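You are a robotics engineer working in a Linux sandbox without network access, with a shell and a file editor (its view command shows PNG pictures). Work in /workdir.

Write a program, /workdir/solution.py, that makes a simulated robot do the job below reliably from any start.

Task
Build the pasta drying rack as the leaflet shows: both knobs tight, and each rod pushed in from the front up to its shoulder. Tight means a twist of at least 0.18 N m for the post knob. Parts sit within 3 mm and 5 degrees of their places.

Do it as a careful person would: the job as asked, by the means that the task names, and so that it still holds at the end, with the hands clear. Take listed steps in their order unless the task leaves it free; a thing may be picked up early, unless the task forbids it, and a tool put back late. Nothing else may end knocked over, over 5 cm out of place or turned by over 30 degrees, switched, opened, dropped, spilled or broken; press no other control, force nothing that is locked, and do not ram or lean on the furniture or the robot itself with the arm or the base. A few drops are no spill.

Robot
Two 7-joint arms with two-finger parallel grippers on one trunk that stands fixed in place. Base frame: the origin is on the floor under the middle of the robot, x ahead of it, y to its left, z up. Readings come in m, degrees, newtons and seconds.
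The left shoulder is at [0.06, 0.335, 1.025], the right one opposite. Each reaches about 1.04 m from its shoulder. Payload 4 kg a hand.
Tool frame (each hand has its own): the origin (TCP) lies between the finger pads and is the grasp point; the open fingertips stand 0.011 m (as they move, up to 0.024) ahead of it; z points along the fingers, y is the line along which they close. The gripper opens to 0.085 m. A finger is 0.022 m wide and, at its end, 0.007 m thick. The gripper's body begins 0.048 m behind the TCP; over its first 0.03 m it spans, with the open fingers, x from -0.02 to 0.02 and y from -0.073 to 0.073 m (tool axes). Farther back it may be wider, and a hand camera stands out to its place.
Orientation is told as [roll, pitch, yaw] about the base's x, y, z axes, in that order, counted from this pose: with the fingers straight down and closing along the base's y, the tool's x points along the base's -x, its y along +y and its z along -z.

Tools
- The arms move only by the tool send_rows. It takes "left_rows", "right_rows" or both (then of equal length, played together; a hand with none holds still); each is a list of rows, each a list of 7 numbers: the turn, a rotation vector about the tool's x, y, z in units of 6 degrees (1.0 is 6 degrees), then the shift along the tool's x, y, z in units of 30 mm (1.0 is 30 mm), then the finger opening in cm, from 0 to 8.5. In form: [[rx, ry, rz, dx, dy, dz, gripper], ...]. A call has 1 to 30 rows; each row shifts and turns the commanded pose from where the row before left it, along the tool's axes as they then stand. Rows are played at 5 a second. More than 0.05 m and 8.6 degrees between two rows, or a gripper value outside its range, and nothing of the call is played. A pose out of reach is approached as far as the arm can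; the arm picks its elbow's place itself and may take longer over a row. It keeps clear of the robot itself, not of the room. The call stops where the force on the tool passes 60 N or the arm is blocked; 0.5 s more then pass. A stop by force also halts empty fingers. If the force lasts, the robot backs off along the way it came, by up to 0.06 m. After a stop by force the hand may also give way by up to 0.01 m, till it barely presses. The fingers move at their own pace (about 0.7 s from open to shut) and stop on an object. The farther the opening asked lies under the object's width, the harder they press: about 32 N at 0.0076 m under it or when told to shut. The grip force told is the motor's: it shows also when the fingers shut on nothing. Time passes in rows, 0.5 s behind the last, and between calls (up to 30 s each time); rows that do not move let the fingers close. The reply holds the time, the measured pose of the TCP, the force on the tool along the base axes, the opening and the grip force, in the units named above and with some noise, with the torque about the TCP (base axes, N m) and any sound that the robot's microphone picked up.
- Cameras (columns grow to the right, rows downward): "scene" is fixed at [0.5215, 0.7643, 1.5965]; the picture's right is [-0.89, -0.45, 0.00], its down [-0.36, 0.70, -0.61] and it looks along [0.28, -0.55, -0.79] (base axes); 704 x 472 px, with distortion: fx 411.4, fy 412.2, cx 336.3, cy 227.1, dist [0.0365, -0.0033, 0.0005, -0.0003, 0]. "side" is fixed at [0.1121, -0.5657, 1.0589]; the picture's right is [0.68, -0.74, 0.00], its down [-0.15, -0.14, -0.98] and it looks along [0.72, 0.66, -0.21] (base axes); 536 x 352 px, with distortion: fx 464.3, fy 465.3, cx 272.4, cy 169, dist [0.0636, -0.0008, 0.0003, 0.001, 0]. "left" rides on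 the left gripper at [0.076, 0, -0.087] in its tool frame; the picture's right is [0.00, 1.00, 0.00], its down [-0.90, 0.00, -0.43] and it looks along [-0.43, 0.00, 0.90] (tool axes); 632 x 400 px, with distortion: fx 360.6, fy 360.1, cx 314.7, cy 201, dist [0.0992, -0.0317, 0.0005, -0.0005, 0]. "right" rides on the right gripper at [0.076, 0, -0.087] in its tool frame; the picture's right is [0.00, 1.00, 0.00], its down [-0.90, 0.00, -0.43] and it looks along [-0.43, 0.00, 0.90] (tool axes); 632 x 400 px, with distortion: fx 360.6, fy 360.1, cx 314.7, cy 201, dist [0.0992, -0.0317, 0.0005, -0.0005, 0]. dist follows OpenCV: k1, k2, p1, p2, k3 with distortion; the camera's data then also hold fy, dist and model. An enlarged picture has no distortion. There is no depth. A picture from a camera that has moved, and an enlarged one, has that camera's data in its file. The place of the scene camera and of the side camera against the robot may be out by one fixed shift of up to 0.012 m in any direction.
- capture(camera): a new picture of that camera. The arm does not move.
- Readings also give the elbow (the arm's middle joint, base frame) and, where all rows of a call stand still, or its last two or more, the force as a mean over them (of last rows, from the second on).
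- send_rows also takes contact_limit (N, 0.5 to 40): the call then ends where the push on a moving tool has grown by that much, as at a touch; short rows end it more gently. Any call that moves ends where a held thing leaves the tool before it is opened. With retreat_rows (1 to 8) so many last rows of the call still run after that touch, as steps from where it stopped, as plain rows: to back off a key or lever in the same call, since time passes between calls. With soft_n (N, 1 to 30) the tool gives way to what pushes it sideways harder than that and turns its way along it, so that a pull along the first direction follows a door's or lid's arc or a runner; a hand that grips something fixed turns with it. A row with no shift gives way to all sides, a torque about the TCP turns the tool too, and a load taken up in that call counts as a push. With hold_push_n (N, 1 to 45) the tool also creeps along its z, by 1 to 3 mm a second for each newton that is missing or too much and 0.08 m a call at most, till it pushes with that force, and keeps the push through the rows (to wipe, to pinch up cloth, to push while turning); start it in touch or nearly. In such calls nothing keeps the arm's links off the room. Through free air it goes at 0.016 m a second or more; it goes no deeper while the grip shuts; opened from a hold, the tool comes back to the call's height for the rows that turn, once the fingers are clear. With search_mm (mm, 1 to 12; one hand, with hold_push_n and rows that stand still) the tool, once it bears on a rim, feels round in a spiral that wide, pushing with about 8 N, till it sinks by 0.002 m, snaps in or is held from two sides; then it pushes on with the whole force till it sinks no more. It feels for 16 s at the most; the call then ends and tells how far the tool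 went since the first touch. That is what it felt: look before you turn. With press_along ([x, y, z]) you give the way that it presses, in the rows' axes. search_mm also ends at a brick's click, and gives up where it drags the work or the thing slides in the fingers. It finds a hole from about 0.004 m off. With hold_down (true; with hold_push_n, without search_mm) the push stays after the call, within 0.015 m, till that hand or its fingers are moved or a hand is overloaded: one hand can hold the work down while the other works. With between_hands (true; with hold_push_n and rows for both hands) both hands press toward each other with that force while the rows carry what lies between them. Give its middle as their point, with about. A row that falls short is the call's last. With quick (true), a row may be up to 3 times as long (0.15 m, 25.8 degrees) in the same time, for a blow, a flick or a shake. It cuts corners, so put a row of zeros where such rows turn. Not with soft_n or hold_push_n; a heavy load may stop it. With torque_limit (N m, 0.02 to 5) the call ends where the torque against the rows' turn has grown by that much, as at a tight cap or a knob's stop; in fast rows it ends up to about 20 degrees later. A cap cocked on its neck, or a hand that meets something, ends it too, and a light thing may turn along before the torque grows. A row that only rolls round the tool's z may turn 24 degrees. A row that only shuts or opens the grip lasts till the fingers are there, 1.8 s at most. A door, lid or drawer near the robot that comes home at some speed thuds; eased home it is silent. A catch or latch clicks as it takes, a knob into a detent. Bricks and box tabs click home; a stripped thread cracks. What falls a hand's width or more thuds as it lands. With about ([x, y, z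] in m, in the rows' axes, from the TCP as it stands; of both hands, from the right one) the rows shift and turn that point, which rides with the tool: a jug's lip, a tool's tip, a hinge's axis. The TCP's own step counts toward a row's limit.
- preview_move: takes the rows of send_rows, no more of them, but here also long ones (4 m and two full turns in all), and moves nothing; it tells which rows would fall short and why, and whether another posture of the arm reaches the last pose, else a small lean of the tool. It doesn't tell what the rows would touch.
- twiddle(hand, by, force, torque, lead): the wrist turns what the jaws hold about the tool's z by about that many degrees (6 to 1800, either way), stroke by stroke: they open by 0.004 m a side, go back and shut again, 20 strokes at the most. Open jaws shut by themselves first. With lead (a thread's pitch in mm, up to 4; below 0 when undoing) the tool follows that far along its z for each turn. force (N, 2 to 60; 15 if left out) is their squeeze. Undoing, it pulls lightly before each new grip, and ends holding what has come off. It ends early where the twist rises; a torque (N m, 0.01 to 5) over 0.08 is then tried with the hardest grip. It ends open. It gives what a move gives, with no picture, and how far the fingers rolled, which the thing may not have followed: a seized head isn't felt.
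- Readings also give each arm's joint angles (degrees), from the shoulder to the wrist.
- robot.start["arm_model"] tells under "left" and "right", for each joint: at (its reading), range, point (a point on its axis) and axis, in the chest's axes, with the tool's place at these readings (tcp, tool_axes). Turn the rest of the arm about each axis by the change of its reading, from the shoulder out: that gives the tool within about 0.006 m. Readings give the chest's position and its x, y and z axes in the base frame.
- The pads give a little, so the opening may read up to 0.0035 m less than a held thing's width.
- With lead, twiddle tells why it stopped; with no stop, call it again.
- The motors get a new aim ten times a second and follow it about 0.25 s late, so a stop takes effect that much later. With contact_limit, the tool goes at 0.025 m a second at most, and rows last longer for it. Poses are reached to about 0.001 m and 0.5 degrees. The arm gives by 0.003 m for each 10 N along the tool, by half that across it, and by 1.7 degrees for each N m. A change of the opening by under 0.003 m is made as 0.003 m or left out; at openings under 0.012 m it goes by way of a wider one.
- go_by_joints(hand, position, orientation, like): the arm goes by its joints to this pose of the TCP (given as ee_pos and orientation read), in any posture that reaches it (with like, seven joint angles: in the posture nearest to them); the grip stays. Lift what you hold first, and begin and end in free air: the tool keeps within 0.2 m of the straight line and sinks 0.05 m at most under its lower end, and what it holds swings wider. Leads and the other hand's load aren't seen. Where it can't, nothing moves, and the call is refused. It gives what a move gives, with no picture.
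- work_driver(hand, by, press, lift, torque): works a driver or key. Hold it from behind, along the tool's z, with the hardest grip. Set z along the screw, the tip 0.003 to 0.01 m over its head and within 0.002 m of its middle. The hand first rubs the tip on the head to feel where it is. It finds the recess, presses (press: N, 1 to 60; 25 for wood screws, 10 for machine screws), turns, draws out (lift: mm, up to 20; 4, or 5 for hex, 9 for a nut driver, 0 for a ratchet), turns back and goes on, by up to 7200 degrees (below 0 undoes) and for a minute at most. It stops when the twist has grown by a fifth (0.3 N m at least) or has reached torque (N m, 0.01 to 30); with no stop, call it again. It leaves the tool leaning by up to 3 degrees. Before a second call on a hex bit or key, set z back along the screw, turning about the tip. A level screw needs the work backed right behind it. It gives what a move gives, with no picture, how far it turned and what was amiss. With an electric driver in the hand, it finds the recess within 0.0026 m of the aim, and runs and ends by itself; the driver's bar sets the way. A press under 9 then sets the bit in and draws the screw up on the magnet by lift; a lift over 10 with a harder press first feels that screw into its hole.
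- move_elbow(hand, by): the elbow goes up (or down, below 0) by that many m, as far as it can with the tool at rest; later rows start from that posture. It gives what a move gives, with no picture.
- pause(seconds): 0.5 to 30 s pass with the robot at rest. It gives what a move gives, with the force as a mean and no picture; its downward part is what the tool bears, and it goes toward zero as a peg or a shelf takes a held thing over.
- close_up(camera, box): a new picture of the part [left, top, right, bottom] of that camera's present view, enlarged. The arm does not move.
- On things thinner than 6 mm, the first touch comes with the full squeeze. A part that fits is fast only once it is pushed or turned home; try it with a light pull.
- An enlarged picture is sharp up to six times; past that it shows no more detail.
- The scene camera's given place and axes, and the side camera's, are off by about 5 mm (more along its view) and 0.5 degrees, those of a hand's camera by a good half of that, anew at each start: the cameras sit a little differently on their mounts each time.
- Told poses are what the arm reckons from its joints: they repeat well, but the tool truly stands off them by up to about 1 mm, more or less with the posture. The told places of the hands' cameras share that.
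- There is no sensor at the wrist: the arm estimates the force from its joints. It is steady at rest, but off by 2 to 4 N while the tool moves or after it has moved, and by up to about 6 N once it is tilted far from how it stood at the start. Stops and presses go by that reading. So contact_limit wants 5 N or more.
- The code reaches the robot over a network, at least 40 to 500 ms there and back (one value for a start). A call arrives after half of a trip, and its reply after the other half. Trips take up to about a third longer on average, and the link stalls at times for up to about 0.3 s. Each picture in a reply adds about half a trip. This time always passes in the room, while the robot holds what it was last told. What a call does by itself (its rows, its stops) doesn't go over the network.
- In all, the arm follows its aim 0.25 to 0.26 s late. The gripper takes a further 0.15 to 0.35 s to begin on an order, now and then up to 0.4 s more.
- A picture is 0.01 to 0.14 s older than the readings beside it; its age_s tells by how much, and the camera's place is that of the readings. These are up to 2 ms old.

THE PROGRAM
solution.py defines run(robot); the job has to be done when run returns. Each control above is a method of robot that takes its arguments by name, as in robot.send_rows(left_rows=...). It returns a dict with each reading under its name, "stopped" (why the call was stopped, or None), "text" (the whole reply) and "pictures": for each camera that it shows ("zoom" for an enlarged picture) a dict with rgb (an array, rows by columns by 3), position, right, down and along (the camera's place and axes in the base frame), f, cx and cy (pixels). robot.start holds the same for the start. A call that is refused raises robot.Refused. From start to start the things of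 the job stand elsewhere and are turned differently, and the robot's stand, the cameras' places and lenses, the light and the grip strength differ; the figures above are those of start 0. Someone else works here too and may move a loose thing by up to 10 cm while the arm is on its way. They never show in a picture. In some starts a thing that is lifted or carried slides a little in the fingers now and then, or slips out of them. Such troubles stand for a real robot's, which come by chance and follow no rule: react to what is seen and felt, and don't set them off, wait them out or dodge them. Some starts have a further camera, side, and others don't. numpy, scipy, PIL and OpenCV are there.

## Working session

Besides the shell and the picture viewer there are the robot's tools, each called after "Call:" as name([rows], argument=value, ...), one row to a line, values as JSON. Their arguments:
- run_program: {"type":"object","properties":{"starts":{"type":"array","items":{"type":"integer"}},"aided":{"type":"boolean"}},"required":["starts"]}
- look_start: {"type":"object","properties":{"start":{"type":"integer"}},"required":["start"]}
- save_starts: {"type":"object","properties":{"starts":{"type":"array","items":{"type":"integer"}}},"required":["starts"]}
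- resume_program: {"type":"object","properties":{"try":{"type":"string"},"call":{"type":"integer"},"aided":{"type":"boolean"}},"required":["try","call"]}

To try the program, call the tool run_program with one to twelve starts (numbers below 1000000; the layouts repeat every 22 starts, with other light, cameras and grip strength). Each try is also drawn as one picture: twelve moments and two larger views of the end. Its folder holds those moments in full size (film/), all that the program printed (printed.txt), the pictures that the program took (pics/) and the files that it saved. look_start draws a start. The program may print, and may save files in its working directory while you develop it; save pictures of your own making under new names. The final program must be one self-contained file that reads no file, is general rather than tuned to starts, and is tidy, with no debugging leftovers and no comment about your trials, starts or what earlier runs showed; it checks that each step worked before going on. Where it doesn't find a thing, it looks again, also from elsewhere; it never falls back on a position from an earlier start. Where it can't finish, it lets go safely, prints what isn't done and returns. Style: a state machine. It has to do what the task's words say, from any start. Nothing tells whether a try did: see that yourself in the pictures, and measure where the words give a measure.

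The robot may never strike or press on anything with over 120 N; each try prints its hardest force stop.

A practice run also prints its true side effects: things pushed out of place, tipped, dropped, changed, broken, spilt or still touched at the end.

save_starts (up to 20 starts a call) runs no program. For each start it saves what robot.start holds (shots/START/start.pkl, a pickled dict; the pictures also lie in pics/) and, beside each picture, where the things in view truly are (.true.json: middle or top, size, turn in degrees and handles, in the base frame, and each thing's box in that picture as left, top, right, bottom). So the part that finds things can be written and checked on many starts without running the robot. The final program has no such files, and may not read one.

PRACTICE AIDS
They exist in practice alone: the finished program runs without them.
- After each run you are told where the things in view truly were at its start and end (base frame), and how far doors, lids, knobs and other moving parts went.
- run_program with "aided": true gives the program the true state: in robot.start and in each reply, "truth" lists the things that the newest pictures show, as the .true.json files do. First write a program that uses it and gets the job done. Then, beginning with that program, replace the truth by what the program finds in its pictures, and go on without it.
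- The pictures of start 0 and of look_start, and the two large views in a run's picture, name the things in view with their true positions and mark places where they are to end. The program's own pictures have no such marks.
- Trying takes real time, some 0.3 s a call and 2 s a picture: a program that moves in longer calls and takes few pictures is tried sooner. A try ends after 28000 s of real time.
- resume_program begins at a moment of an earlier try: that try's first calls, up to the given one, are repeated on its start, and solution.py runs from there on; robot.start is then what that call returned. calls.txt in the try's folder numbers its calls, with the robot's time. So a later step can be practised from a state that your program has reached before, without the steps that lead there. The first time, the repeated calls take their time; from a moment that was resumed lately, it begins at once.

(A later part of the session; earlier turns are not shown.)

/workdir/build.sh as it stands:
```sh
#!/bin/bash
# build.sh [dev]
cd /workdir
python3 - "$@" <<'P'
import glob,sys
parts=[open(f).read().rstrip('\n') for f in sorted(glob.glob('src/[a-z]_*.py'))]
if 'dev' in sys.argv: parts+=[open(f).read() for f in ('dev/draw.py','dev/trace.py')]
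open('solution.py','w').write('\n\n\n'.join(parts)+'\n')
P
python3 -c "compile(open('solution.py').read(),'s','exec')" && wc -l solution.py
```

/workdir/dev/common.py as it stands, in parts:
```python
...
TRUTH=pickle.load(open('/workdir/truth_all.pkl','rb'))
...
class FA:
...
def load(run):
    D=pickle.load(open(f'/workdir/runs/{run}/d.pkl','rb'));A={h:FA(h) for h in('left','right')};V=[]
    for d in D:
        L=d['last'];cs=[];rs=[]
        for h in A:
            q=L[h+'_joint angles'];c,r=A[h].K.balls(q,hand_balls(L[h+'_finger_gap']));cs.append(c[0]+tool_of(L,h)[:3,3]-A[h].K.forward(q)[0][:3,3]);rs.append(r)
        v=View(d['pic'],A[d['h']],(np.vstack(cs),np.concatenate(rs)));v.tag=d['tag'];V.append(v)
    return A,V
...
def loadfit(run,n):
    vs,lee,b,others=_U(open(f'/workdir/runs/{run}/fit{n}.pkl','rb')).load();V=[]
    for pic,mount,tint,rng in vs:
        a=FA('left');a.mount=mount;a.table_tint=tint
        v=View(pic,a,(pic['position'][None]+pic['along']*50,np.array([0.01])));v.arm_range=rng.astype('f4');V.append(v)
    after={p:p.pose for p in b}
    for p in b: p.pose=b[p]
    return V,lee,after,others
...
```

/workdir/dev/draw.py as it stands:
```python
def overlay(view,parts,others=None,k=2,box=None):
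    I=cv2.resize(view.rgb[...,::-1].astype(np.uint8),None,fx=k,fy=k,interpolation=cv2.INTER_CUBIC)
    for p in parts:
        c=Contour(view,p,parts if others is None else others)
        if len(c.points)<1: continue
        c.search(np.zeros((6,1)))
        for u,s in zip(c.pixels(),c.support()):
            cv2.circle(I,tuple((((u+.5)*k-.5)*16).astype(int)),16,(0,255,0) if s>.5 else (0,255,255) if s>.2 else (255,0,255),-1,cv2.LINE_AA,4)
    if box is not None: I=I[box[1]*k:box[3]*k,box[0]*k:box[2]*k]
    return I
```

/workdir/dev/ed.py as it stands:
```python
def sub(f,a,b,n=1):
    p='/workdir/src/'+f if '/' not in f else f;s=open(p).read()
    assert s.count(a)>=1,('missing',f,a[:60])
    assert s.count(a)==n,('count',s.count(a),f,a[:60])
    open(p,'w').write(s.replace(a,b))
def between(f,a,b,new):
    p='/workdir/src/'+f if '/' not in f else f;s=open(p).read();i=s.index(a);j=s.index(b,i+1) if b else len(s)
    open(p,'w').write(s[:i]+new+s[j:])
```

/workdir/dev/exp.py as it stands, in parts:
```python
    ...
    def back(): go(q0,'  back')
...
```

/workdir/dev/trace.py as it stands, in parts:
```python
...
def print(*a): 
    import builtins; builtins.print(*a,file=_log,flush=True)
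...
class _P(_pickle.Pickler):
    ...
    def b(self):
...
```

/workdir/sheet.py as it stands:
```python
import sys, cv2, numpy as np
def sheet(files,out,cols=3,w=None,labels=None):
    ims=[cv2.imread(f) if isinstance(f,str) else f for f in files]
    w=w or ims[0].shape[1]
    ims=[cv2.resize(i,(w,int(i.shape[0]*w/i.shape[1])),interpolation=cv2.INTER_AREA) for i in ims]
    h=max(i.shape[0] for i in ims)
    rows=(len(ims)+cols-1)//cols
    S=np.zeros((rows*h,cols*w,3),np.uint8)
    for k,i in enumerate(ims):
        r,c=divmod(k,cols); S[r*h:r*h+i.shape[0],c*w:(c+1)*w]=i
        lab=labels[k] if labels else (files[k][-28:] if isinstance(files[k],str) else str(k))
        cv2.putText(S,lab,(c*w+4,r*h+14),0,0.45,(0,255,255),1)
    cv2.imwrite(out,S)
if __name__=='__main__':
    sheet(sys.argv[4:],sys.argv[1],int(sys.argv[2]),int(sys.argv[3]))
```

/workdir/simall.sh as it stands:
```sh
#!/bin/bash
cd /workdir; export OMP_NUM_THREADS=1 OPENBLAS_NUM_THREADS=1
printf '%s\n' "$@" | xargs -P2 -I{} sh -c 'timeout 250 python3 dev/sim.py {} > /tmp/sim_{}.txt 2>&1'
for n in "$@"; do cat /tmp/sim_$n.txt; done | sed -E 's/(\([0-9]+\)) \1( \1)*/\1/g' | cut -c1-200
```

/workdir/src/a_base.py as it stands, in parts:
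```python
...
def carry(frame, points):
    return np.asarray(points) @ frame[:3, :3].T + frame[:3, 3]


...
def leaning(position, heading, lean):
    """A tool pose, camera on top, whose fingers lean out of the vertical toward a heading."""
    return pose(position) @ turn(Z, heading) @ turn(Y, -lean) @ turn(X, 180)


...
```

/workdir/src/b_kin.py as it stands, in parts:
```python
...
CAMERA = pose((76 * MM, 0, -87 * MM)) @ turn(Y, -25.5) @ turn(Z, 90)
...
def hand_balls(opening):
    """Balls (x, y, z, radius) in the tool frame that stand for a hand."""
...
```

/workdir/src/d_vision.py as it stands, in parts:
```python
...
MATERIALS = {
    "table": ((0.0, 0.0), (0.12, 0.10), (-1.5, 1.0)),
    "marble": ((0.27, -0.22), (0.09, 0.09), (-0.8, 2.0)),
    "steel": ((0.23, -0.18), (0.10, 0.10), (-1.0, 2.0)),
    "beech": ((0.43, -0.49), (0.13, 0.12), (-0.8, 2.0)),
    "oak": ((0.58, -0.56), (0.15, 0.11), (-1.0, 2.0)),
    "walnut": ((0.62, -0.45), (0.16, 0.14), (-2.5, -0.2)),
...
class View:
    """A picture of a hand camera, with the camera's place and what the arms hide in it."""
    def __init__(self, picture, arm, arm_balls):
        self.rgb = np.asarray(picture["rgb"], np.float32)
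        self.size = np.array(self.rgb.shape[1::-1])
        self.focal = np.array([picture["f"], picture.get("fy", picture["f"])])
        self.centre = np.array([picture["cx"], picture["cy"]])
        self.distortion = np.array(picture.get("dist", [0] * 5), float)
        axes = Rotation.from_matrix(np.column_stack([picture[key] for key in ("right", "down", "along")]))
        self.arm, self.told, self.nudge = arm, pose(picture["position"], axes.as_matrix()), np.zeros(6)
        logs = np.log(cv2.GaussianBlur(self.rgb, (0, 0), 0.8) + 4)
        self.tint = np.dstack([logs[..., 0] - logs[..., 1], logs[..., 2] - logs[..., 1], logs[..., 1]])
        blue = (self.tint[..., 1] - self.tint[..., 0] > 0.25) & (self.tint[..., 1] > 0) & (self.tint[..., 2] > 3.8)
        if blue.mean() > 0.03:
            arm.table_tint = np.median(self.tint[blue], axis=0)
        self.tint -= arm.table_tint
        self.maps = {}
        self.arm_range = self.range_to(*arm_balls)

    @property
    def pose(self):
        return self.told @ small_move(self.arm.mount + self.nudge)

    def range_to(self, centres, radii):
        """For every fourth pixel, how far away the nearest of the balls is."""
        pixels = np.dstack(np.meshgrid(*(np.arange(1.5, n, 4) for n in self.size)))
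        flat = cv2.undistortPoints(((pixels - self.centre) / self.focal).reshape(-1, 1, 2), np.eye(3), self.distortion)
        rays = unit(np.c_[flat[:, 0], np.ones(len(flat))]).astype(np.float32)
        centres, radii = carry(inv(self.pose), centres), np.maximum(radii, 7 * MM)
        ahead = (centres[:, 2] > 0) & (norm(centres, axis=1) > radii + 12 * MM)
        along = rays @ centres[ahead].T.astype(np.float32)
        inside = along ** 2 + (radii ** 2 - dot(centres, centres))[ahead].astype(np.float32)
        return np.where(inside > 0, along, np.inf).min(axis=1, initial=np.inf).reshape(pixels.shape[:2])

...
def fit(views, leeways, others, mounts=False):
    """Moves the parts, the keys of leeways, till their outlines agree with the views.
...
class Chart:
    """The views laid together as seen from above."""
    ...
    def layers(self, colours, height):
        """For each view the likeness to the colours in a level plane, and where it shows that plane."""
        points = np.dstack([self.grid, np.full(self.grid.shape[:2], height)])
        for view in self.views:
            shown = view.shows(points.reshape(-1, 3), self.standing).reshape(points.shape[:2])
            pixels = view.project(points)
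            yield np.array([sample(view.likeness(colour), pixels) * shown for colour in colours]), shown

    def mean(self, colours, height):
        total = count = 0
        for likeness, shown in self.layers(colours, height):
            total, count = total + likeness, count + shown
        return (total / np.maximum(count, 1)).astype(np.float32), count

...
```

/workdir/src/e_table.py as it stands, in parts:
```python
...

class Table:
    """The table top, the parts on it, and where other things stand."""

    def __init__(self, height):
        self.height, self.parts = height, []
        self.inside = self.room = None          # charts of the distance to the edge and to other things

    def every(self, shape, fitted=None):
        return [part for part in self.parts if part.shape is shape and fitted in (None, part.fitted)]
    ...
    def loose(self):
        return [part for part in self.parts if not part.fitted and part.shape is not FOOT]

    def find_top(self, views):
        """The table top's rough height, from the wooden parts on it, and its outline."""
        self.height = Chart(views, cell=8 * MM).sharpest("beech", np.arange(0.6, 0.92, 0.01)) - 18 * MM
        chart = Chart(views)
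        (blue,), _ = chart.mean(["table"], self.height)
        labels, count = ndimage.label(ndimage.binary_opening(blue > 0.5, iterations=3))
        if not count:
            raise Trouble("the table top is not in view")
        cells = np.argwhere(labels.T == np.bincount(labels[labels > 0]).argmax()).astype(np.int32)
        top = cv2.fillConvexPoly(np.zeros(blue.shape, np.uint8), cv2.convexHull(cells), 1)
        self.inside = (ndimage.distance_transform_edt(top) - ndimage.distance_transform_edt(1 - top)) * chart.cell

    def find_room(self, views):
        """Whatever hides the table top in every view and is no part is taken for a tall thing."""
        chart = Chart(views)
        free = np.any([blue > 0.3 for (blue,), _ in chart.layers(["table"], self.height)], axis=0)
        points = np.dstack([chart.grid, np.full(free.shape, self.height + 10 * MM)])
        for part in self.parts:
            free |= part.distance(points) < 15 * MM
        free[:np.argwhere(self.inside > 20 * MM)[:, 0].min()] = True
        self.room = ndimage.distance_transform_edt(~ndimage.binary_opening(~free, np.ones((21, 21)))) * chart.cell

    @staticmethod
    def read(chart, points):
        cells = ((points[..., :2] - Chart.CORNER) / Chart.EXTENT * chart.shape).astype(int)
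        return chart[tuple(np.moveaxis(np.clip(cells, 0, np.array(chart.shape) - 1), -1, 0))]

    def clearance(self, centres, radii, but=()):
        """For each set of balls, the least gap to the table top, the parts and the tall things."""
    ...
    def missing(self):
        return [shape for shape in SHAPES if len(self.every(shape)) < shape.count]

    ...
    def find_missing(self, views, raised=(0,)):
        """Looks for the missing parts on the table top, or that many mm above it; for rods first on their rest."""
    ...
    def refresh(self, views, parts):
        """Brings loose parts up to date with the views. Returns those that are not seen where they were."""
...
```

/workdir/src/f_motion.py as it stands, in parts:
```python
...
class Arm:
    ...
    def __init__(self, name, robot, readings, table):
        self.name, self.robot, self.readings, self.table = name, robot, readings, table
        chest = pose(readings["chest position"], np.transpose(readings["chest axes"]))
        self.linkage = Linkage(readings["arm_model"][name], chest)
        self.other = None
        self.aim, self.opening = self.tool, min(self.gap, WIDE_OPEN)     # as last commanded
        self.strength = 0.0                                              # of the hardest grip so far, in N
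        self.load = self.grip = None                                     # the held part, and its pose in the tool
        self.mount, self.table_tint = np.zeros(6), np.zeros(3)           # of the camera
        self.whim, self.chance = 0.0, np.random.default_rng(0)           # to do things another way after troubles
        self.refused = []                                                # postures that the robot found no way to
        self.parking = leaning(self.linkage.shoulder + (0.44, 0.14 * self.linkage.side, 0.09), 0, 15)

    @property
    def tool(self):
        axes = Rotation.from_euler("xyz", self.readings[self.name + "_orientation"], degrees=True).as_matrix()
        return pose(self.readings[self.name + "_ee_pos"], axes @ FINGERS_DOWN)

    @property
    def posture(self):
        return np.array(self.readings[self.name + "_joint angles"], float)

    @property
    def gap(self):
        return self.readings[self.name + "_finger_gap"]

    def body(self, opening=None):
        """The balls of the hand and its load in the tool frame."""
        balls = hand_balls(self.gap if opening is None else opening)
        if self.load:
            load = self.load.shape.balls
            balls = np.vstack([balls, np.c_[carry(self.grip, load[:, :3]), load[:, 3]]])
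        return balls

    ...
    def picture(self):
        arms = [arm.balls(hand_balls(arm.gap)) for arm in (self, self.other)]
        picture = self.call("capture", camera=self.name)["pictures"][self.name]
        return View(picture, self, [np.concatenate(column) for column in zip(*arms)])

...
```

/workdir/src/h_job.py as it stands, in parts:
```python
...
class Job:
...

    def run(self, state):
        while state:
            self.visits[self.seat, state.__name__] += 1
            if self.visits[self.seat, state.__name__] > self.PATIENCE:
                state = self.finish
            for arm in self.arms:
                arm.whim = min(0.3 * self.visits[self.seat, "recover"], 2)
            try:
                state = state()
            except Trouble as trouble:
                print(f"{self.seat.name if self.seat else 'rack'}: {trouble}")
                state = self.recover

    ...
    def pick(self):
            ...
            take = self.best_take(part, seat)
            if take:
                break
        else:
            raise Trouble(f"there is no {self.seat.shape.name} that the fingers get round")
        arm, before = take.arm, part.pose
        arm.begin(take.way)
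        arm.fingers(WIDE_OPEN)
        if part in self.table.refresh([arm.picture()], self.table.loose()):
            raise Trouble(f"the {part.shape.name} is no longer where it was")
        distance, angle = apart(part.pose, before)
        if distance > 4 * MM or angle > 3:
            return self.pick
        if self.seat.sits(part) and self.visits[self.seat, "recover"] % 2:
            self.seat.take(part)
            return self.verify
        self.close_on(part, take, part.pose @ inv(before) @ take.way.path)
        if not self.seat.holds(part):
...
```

```bash
cd /workdir && python3 - <<'P'
exec(open('/workdir/dev/ed.py').read())
sub('d_vision.py','''        logs = np.log(cv2.GaussianBlur(self.rgb, (0, 0), 0.8) + 4)
        self.tint = np.dstack([logs[..., 0] - logs[..., 1], logs[..., 2] - logs[..., 1], logs[..., 1]])
        blue = (self.tint[..., 1] - self.tint[..., 0] > 0.25) & (self.tint[..., 1] > 0) & (self.tint[..., 2] > 3.8)
        if blue.mean() > 0.03:
            arm.table_tint = np.median(self.tint[blue], axis=0)
        self.tint -= arm.table_tint
        self.maps = {}
        self.arm_range = self.range_to(*arm_balls)
''','''        self.tint, self.maps = self.tints(), {}
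        self.arm_range = self.range_to(*arm_balls)
''')
sub('d_vision.py','''    def range_to(self, centres, radii):''','''    def tints(self):
        """Each pixel's tint against the table top, with what glare and a clipped red have washed out put back."""
        rgb = cv2.GaussianBlur(self.rgb, (0, 0), 0.8)
        red, green, blue = np.moveaxis(np.log(rgb + 4), 2, 0)
        tint = np.dstack([red - green, blue - green, green])
        top = (blue - red > 0.25) & (blue > green) & (green > 3.8)
        if top.mean() > 0.03:
            self.arm.table_tint = np.median(tint[top], axis=0)
        tint -= self.arm.table_tint
        glare = np.interp(rgb.max(axis=2, keepdims=True), (160, 215, 250), (0, 0.2, 0.6))
        tint[..., :2] += glare * (tint[..., :2] - MATERIALS["steel"][0])
        tint[..., 0] += (rgb[..., 0] > 251) * np.clip(1.4 * (green - blue), 0, 0.15)
        return tint

    def range_to(self, centres, radii):''')
sub('d_vision.py','"beech": ((0.43, -0.49)','"beech": ((0.44, -0.49)')
sub('d_vision.py','"oak": ((0.58, -0.56)','"oak": ((0.58, -0.54)')
P
cat > /tmp/t4.py <<'P'
exec(open('/workdir/dev/common.py').read())
import re
for n in (3,6,9,12,15,18,31,34,37,68):
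    try: V,lee,after,others=loadfit('038_start29',n)
    except FileNotFoundError: continue
    r=fit(V,lee,others);print(n,[(p.shape.name,round(float(s),2)) for p,s in r.items() if s>0])
for f in sorted(glob.glob('runs/03[358]*/log.txt')):
    L=[(m[1],m[2][0],m[3]) for l in open(f) for m in [re.match(r'\s+home rod (\d) (\w+) \[ *(\S+)',l)] if m]
    print(f[5:-8],' '.join(f'{a}:{c}'+'!'*(b=='F') for a,b,c in L))
P
python3 /tmp/t4.py; grep -B1 "beam is no longer" runs/038_start29/log.txt | cut -c1-150
```

```text
3 [('beam', 0.67), ('post', 0.82), ('post', 0.7), ('knob', 0.6)]
6 [('beam', 0.6), ('post', 0.89), ('post', 0.81), ('knob', 0.54)]
9 [('beam', 0.7), ('post', 0.84), ('post', 0.6), ('knob', 0.51)]
12 [('beam', 0.68), ('post', 0.83), ('post', 0.56), ('knob', 0.51)]
15 [('beam', 0.67), ('post', 0.88), ('post', 0.78)]
18 [('beam', 0.48), ('post', 0.93), ('post', 0.89), ('knob', 0.27)]
31 [('post', 0.93), ('foot', 0.82)]
68 [('rod', 0.57), ('beam', 0.7)]
033_start25 1:0.6 2:0.5 3:0.7 4:0.9 5:0.5 6:0.6 1:0.5 2:0.5 3:0.8 4:0.6 5:0.4 6:0.6
033_start26 1:0.3 2:0.6 3:0.3 4:-0.2 5:0.2 6:1.3 1:0.7 2:0.5 3:0.3 4:0.2 5:0.2 6:0.3
033_start36 
033_start37 1:1.9! 1:2.! 1:2.1! 1:0.4 2:-0.1 3:17.4! 3:17.6! 3:10.9! 3:10.9! 3:5.8! 3:5.4! 3:1.7! 3:-0.1 4:0.1 5:0.5 6:0.8 1:2.6! 2:0.8 3:0.6 4:0.4 5:0.2 6:0.5 1:2.9! 1:2.! 1:0.8 1:0.6 2:1. 3:0.6 4:0.5 5:0.2 6:0.5
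035_start23 1:-92.8! 1:209.3! 1:1.3 2:-114.6! 2:174.8! 2:0.6 3:-135.5! 3:0.8 4:-156.6! 4:0.5 5:-177.3! 5:0.5 6:-198.8! 6:-0.8 1:1. 2:0.7 3:0.7 4:0.7 5:0.5 6:0.3
035_start35 1:102.9! 1:0.1 2:95.! 2:0.9 3:86.! 3:0.9 4:77.8! 4:116.3! 4:0.3 5:68.5! 5:0.8 6:58.8! 6:0.1 1:0.4 2:0.5 3:0.5 4:0.7 5:0.7 6:0.5
035_start40 1:115.6! 1:0.4 2:129.1! 2:0.3 3:142.3! 3:0.7 4:155.2! 4:0.2 5:167.6! 5:0.9 6:181.8! 6:1.1 1:0.8 2:0.6 3:0.5 4:0.5 5:0.6 6:0.9
035_start43 
035_start58 1:183.9! 1:0.7 2:211.! 2:0.6 3:237.5! 3:0.7 4:263.9! 4:263.8! 4:0.6 5:289.6! 5:0.5 6:315.9! 6:0.8 1:0.9 2:0.7 3:0.8 4:0.7 5:0.6 6:0.5
035_start66 1:221.2! 1:1.1 2:218.8! 2:0.9 3:214.3! 3:0.6 4:209.5! 4:1.1 5:205.6! 5:0.3 6:207.4! 6:293.4! 6:0.8 1:1. 2:0.8 3:0.5 4:0.6 5:0.6 6:0.6
038_start29 1:258.3! 1:2.3! 1:2.1! 1:4.! 1:1.9! 1:0.6 2:274.4! 2:-0. 3:287.! 3:0. 4:298.4! 4:1.7! 4:1.9! 4:2.4! 4:1.4 5:310.2! 5:0.5 6:322.2! 6:0.9 1:0.3 2:0.4 3:0.3 4:0.5 5:1. 6:0.9
038_start32 1:41.7! 1:0.2 2:39.9! 2:0.3 3:35.8! 3:0.5 4:32.3! 4:0.6 5:29.4! 5:0.6 6:7.4! 6:0.5 1:2.7! 2:1.8! 3:1.5 4:0.6 5:0.9 6:0.5 1:2.7! 1:2.7! 1:3.! 1:-0.7 2:1.7! 2:1.8! 2:2.3! 2:-0. 1:0.6 2:0.5 3:1.5 4:0.7 5:0.9 6:0.6
038_start38 
038_start41 
038_start42 1:184.2! 1:-0.8 2:222.7! 2:1.3 3:258.1! 3:0.1 4:293.2! 4:0.8 5:328.6! 5:0.5 6:363.6! 6:0.4 1:2.3! 2:0.4 3:0.4 4:0.4 5:0.4 6:0.7 1:2.2! 1:2.! 1:4.2! 1:0.7 1:0.3 2:0.2 3:0.3 4:0.4 5:0.2 6:0.2
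038_start46 1:-0.1! 1:0.1 2:-1.! 2:0.4 3:-2.6! 3:0.2 4:-5.3! 4:0.6 5:-6.8! 5:0.2 6:-17.9! 6:0.2 1:0.4 2:0.6 3:0.4 4:0.5 5:0.4 6:0.4
    fit32 beam 0.24/0.6 | knob 0.45/0.5
beam: the beam is no longer where it was
--
    fit35 beam 0.24/0.7 | knob 0.49/0.5
beam: the beam is no longer where it was
```

```bash
cd /workdir && python3 - <<'P'
exec(open('/workdir/dev/ed.py').read())
sub('f_motion.py',"""        self.parking = leaning(self.linkage.shoulder + (0.44, 0.14 * self.linkage.side, 0.09), 0, 15)
""","")
sub('f_motion.py','''    def body(self, opening=None):''','''    @property
    def parking(self):
        """Where the idle hand waits: as far out to its side as there is room."""
        for ahead, outward in ((0.44, 0.14), (0.42, 0.09), (0.40, 0.04), (0.38, 0.0)):
            spot = self.linkage.shoulder + (ahead, outward * self.linkage.side, 0.09)
            if self.table.clearance(spot[None], 0.11) > 0:
                break
        return leaning(spot, 0, 15)

    def body(self, opening=None):''')
sub('e_table.py',"""        self.room = ndimage.distance_transform_edt(~ndimage.binary_opening(~free, np.ones((21, 21)))) * chart.cell
""","""        self.room = -depth_in(ndimage.binary_opening(~free, np.ones((21, 21)))) * chart.cell
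""")
sub('e_table.py',"""        self.inside = (ndimage.distance_transform_edt(top) - ndimage.distance_transform_edt(1 - top)) * chart.cell
""","""        self.inside = depth_in(top > 0) * chart.cell
""")
sub('e_table.py','''class Table:''','''def depth_in(region):
    """For each cell how far inside the region it lies; below 0 outside."""
    return ndimage.distance_transform_edt(region) - ndimage.distance_transform_edt(~region)


class Table:''')
sub('h_job.py',"""        if part in self.table.refresh([arm.picture()], self.table.loose()):
""","""        if part in self.table.refresh([arm.picture()], self.table.loose()) and self.troubles % 4 < 3:
""")
sub('h_job.py',"""self.visits[self.seat, "recover"]""","self.troubles",3)
sub('h_job.py','''    def run(self, state):''','''    @property
    def troubles(self):
        """How many there have been with the present seat."""
        return self.visits[self.seat, "recover"]

    def run(self, state):''')
P
ls dev; grep -n "parking" src/*.py; python3 - <<'P'
exec(open('/workdir/dev/common.py').read())
for f in sorted(glob.glob('/workdir/runs/0[23]*/maps.pkl')):
    ins,room=[m.astype(float) for m in pickle.load(open(f,'rb'))];c=np.argwhere(ins>0)*.003+Chart.CORNER
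    print(f.split('/')[-2],c.min(0),c.max(0),[round(float(Table.read(room,np.array(p))),2) for p in ((.5,.475),(.5,-.475),(.72,.495),(.72,-.495))],end=' | ')
P
```

```text
collect.py
common.py
draw.py
ed.py
exp.py
fix.py
sim.py
t2.py
t3.py
t4.py
t5.py
t6.py
t_kin.py
t_vis.py
trace.py
turned.py
x1.py
src/f_motion.py:56:    def parking(self):
src/f_motion.py:222:        nodes = [self.easiest(self.parking, start)]
src/f_motion.py:308:        if apart(self.tool, self.parking)[0] > 0.01:
src/f_motion.py:309:            self.travel(self.parking, insist)
020_start8 [ 0.4 -0.7] [1.12 0.7 ] [0.19, 0.19, 0.21, 0.2] | 024_start2 [ 0.46 -0.5 ] [1.17 0.89] [0.42, 0.12, 0.24, 0.01] | 024_start8 [ 0.4 -0.7] [1.12 0.7 ] [0.22, 0.19, 0.21, 0.2] | 025_start8 [ 0.4 -0.7] [1.12 0.7 ] [0.22, 0.19, 0.21, 0.2] | 026_start8 [ 0.4 -0.7] [1.12 0.7 ] [0.22, 0.19, 0.21, 0.2] | 027_start2 [ 0.46 -0.5 ] [1.16 0.89] [0.42, 0.12, 0.24, 0.01] | 027_start6 [ 0.46 -0.6 ] [1.17 0.8 ] [0.33, 0.14, 0.31, 0.1] | 027_start8 [ 0.4 -0.7] [1.12 0.7 ] [0.19, 0.22, 0.21, 0.2] | 030_start8 [ 0.4 -0.7] [1.12 0.7 ] [0.19, 0.22, 0.21, 0.2] | 031_start8 [ 0.4 -0.7] [1.12 0.7 ] [0.19, 0.22, 0.21, 0.2] | 032_start22 [ 0.55 -0.55] [1.2  0.84] [0.38, 0.12, 0.34, 0.07] | 032_start27 [ 0.45 -0.55] [1.16 0.84] [0.37, 0.13, 0.27, 0.05] | 033_start25 [ 0.45 -0.6 ] [1.17 0.8 ] [0.33, 0.13, 0.2, 0.1] | 033_start26 [ 0.45 -0.6 ] [1.17 0.8 ] [0.33, 0.13, 0.3, 0.11] | 033_start36 [ 0.5  -0.65] [1.21 0.75] [0.28, 0.17, 0.25, 0.15] | 033_start37 [ 0.46 -0.6 ] [1.17 0.8 ] [0.33, 0.13, 0.31, 0.1] | 034_start37 [ 0.46 -0.6 ] [1.17 0.8 ] [0.33, 0.13, 0.31, 0.1] | 035_start23 [ 0.5  -0.55] [1.21 0.85] [0.38, 0.12, 0.36, 0.06] | 035_start35 [ 0.51 -0.65] [1.22 0.75] [0.28, 0.17, 0.26, 0.15] | 035_start40 [ 0.55 -0.56] [1.21 0.85] [0.39, 0.12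, 0.35, 0.06] | 035_start43 [ 0.5  -0.55] [1.21 0.84] [0.37, 0.12, 0.31, 0.06] | 035_start58 [ 0.5  -0.65] [1.21 0.75] [0.28, 0.17, 0.25, 0.15] | 035_start66 [ 0.55 -0.55] [1.2  0.84] [0.38, 0.12, 0.34, 0.06] | 036_start58 [ 0.5  -0.65] [1.21 0.75] [0.28, 0.17, 0.25, 0.15] | 038_start29 [ 0.41 -0.65] [1.12 0.75] [0.27, 0.17, 0.25, 0.15] | 038_start32 [ 0.45 -0.56] [1.16 0.85] [0.38, 0.12, 0.21, 0.06] | 038_start38 [ 0.45 -0.5 ] [1.16 0.89] [0.42, 0.04, 0.25, 0.0] | 038_start41 [ 0.4  -0.55] [1.11 0.84] [0.37, 0.07, 0.21, 0.05] | 038_start42 [ 0.45 -0.65] [1.17 0.75] [0.28, 0.17, 0.26, 0.16] | 038_start46 [ 0.46 -0.51] [1.17 0.89] [0.42, 0.06, 0.24, 0.01] | 
```

```bash
cd /workdir && ls runs/038_start38/pics/*.png | xargs -n1 basename | tr '\n' ' '; python3 sheet.py /tmp/a.png 3 1500 runs/038_start38/pics/02[02]_right.png shots/2/pics/000_scene.png shots/8/pics/000_scene.png shots/13/pics/000_scene.png shots/7/pics/000_scene.png
```

```text
000_left.png 000_right.png 000_scene.png 000_side.png 005_left.png 007_left.png 009_left.png 012_left.png 016_right.png 018_right.png 020_right.png 023_right.png 026_left.png 030_left.png 036_left.png 043_right.png 047_right.png 051_right.png 
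```

View /tmp/a.png

```text
read_image /tmp/a.png failed: ret.returncode=1, ret.stderr=b'convert: the picture is 4500x2010 pixels; each side may be at most 4096\n'
```

```bash
cd /workdir && python3 sheet.py /tmp/a.png 3 500 runs/038_start38/pics/02[03]_right.png shots/2/pics/000_scene.png shots/8/pics/000_scene.png shots/13/pics/000_scene.png runs/038_start38/pics/009_left.png
```

```text
(no output)
```

View /tmp/a.png

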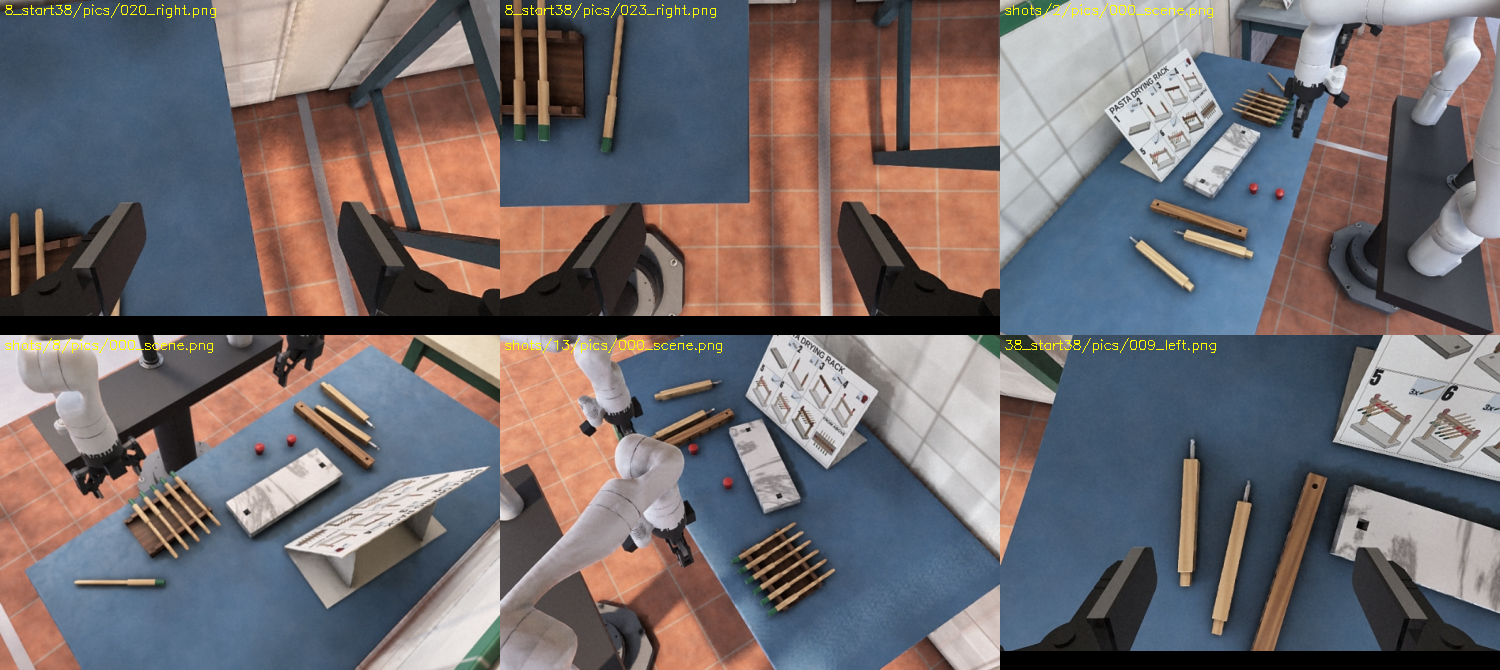

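```bash
cd /workdir && python3 - <<'P'
exec(open('/workdir/dev/ed.py').read())
sub('d_vision.py','''    "marble": ((0.27''','''    "floor": ((0.75, -0.47), (0.22, 0.15), (-1.5, 1.5)),
    "marble": ((0.27''')
sub('e_table.py','''        """Whatever hides the table top in every view and is no part is taken for a tall thing."""
        chart = Chart(views)
        free = np.any([blue > 0.3 for (blue,), _ in chart.layers(["table"], self.height)], axis=0)
''','''        """Whatever hides the table top, or the floor beside it, in every view and is no part counts as tall."""
        chart = Chart(views)
        top, floor = np.max([likeness for likeness, _ in chart.layers(["table", "floor"], self.height)], axis=0) > 0.3
        free = top | ndimage.binary_opening(floor, iterations=5) & (self.inside < 0)
''')
P
cat >> dev/common.py <<'P'
def loadpics(run,files=None,first=8):
    import json,os
    A={h:FA(h) for h in('left','right')};V=[]
    fs=files or sorted([f for f in glob.glob(f'/workdir/runs/{run}/pics/*.png') if '/000_' not in f],key=lambda f:int(os.path.basename(f).split('_')[0]))[:first]
    for f in fs:
        d=json.load(open(f[:-3]+'json'));d['rgb']=cv2.imread(f)[...,::-1];h='left' if 'left' in f else 'right'
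        cam=pose(d['position'],np.column_stack([d[k] for k in('right','down','along')]));b=hand_balls(.085)
        V.append(View(d,A[h],(carry(cam@inv(CAMERA),b[:,:3]),b[:,3])))
    return V
P
cat > dev/t_survey.py <<'P'
exec(open('/workdir/dev/common.py').read())
for run in sys.argv[1:]:
    V=loadpics(run);t=Table(.94);t.find_top(V);t.find_missing(V);t.find_room(V);n=int(run.split('start')[1])%22
    T=np.array([o['centre'] for o in TRUTH[n]]);err=max(norm(T-p.middle,axis=1).min() for p in t.parts)
    print(run,round(t.height,3),[s.name for s in t.missing()],round(err*1e3),flush=True)
    cv2.imwrite(f'/tmp/room_{run}.png',np.dstack([(t.room>0)*128+(t.inside>0)*127]*3).astype('u1')[::-1,::-1])
P
export OMP_NUM_THREADS=1; time (ls runs | grep "^03[358]" | xargs -P2 -n8 python3 dev/t_survey.py); python3 sheet.py /tmp/a.png 4 340 /tmp/room_03*.png
```

```text
035_start58 0.742 [] 6
033_start25 0.742 [] 5
035_start66 0.752 [] 9
033_start26 0.742 [] 6
038_start29 0.732 [] 10
033_start36 0.752 [] 11
038_start32 0.742 [] 9
033_start37 0.742 [] 3
038_start38 0.742 [] 8
035_start23 0.742 [] 7
038_start41 0.752 [] 5
035_start35 0.742 [] 4
038_start42 0.742 [] 6
035_start40 0.742 [] 4
038_start46 0.742 [] 6
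035_start43 0.742 [] 5
real	1m52.347s
user	3m35.493s
sys	0m1.117s
```

View /tmp/a.png

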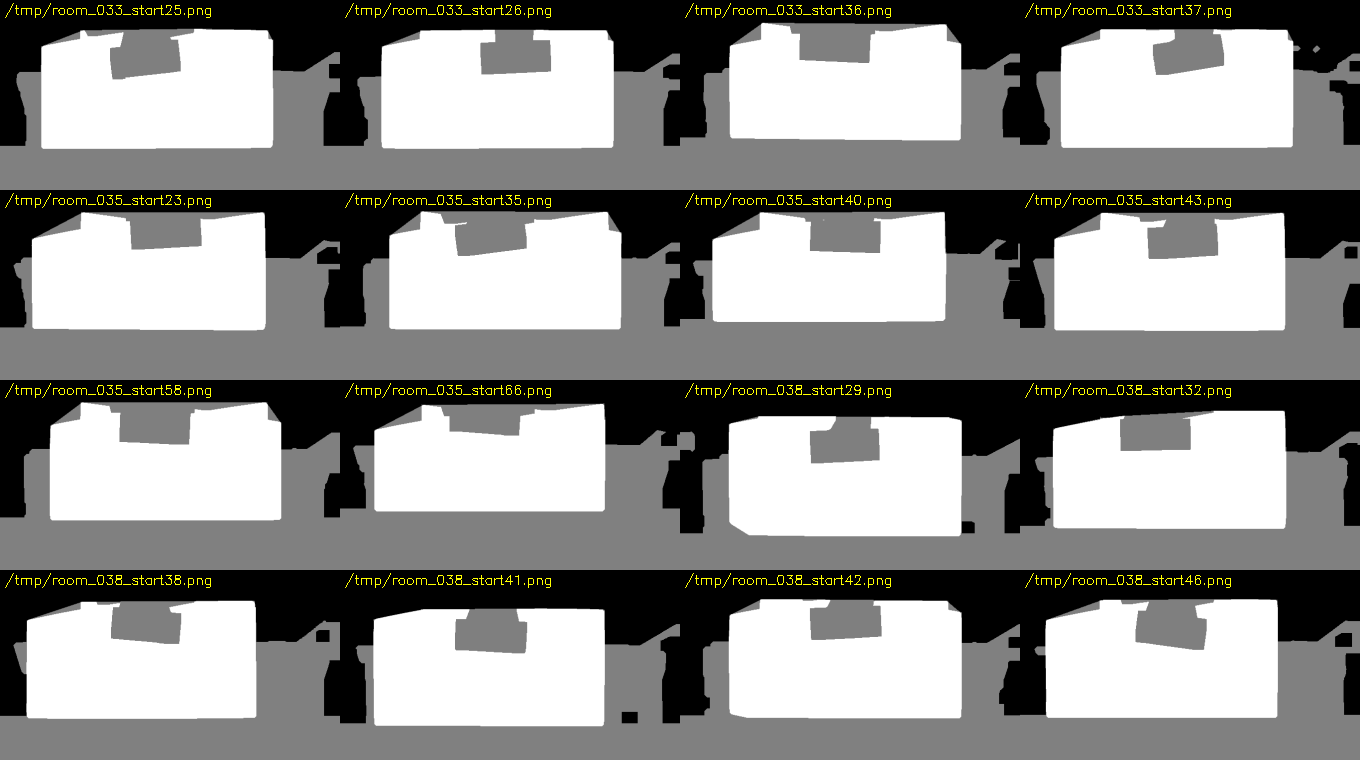

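```bash
cd /workdir && ./simall.sh 16 3 && ./build.sh dev
```

```text
== 16: 1269s 605 calls 169 pics cpu 14 pL1.6 pL1.2 put_down pL1.1 bL0.0 hand_over bR2.1 kL3.6 ! (90) ! (90) kL3.7 (90) ! (90) rL1.1 rL1.1 rL1.1 rL1.1 rR1.1 rR1.6
== 3: 1168s 574 calls 167 pics cpu 30 pL1.2 ! ! ! ! ! ! ! ! ! ! ! ! ! ! ! pL1.8 bL0.0 hand_over ! bR2.0 kR3.5 (90) kL3.5 (90) rR2.0 rR1.5 rR1.2 ! ! ! rR1.1 rR1.1 rR1.1
2007 solution.py
```

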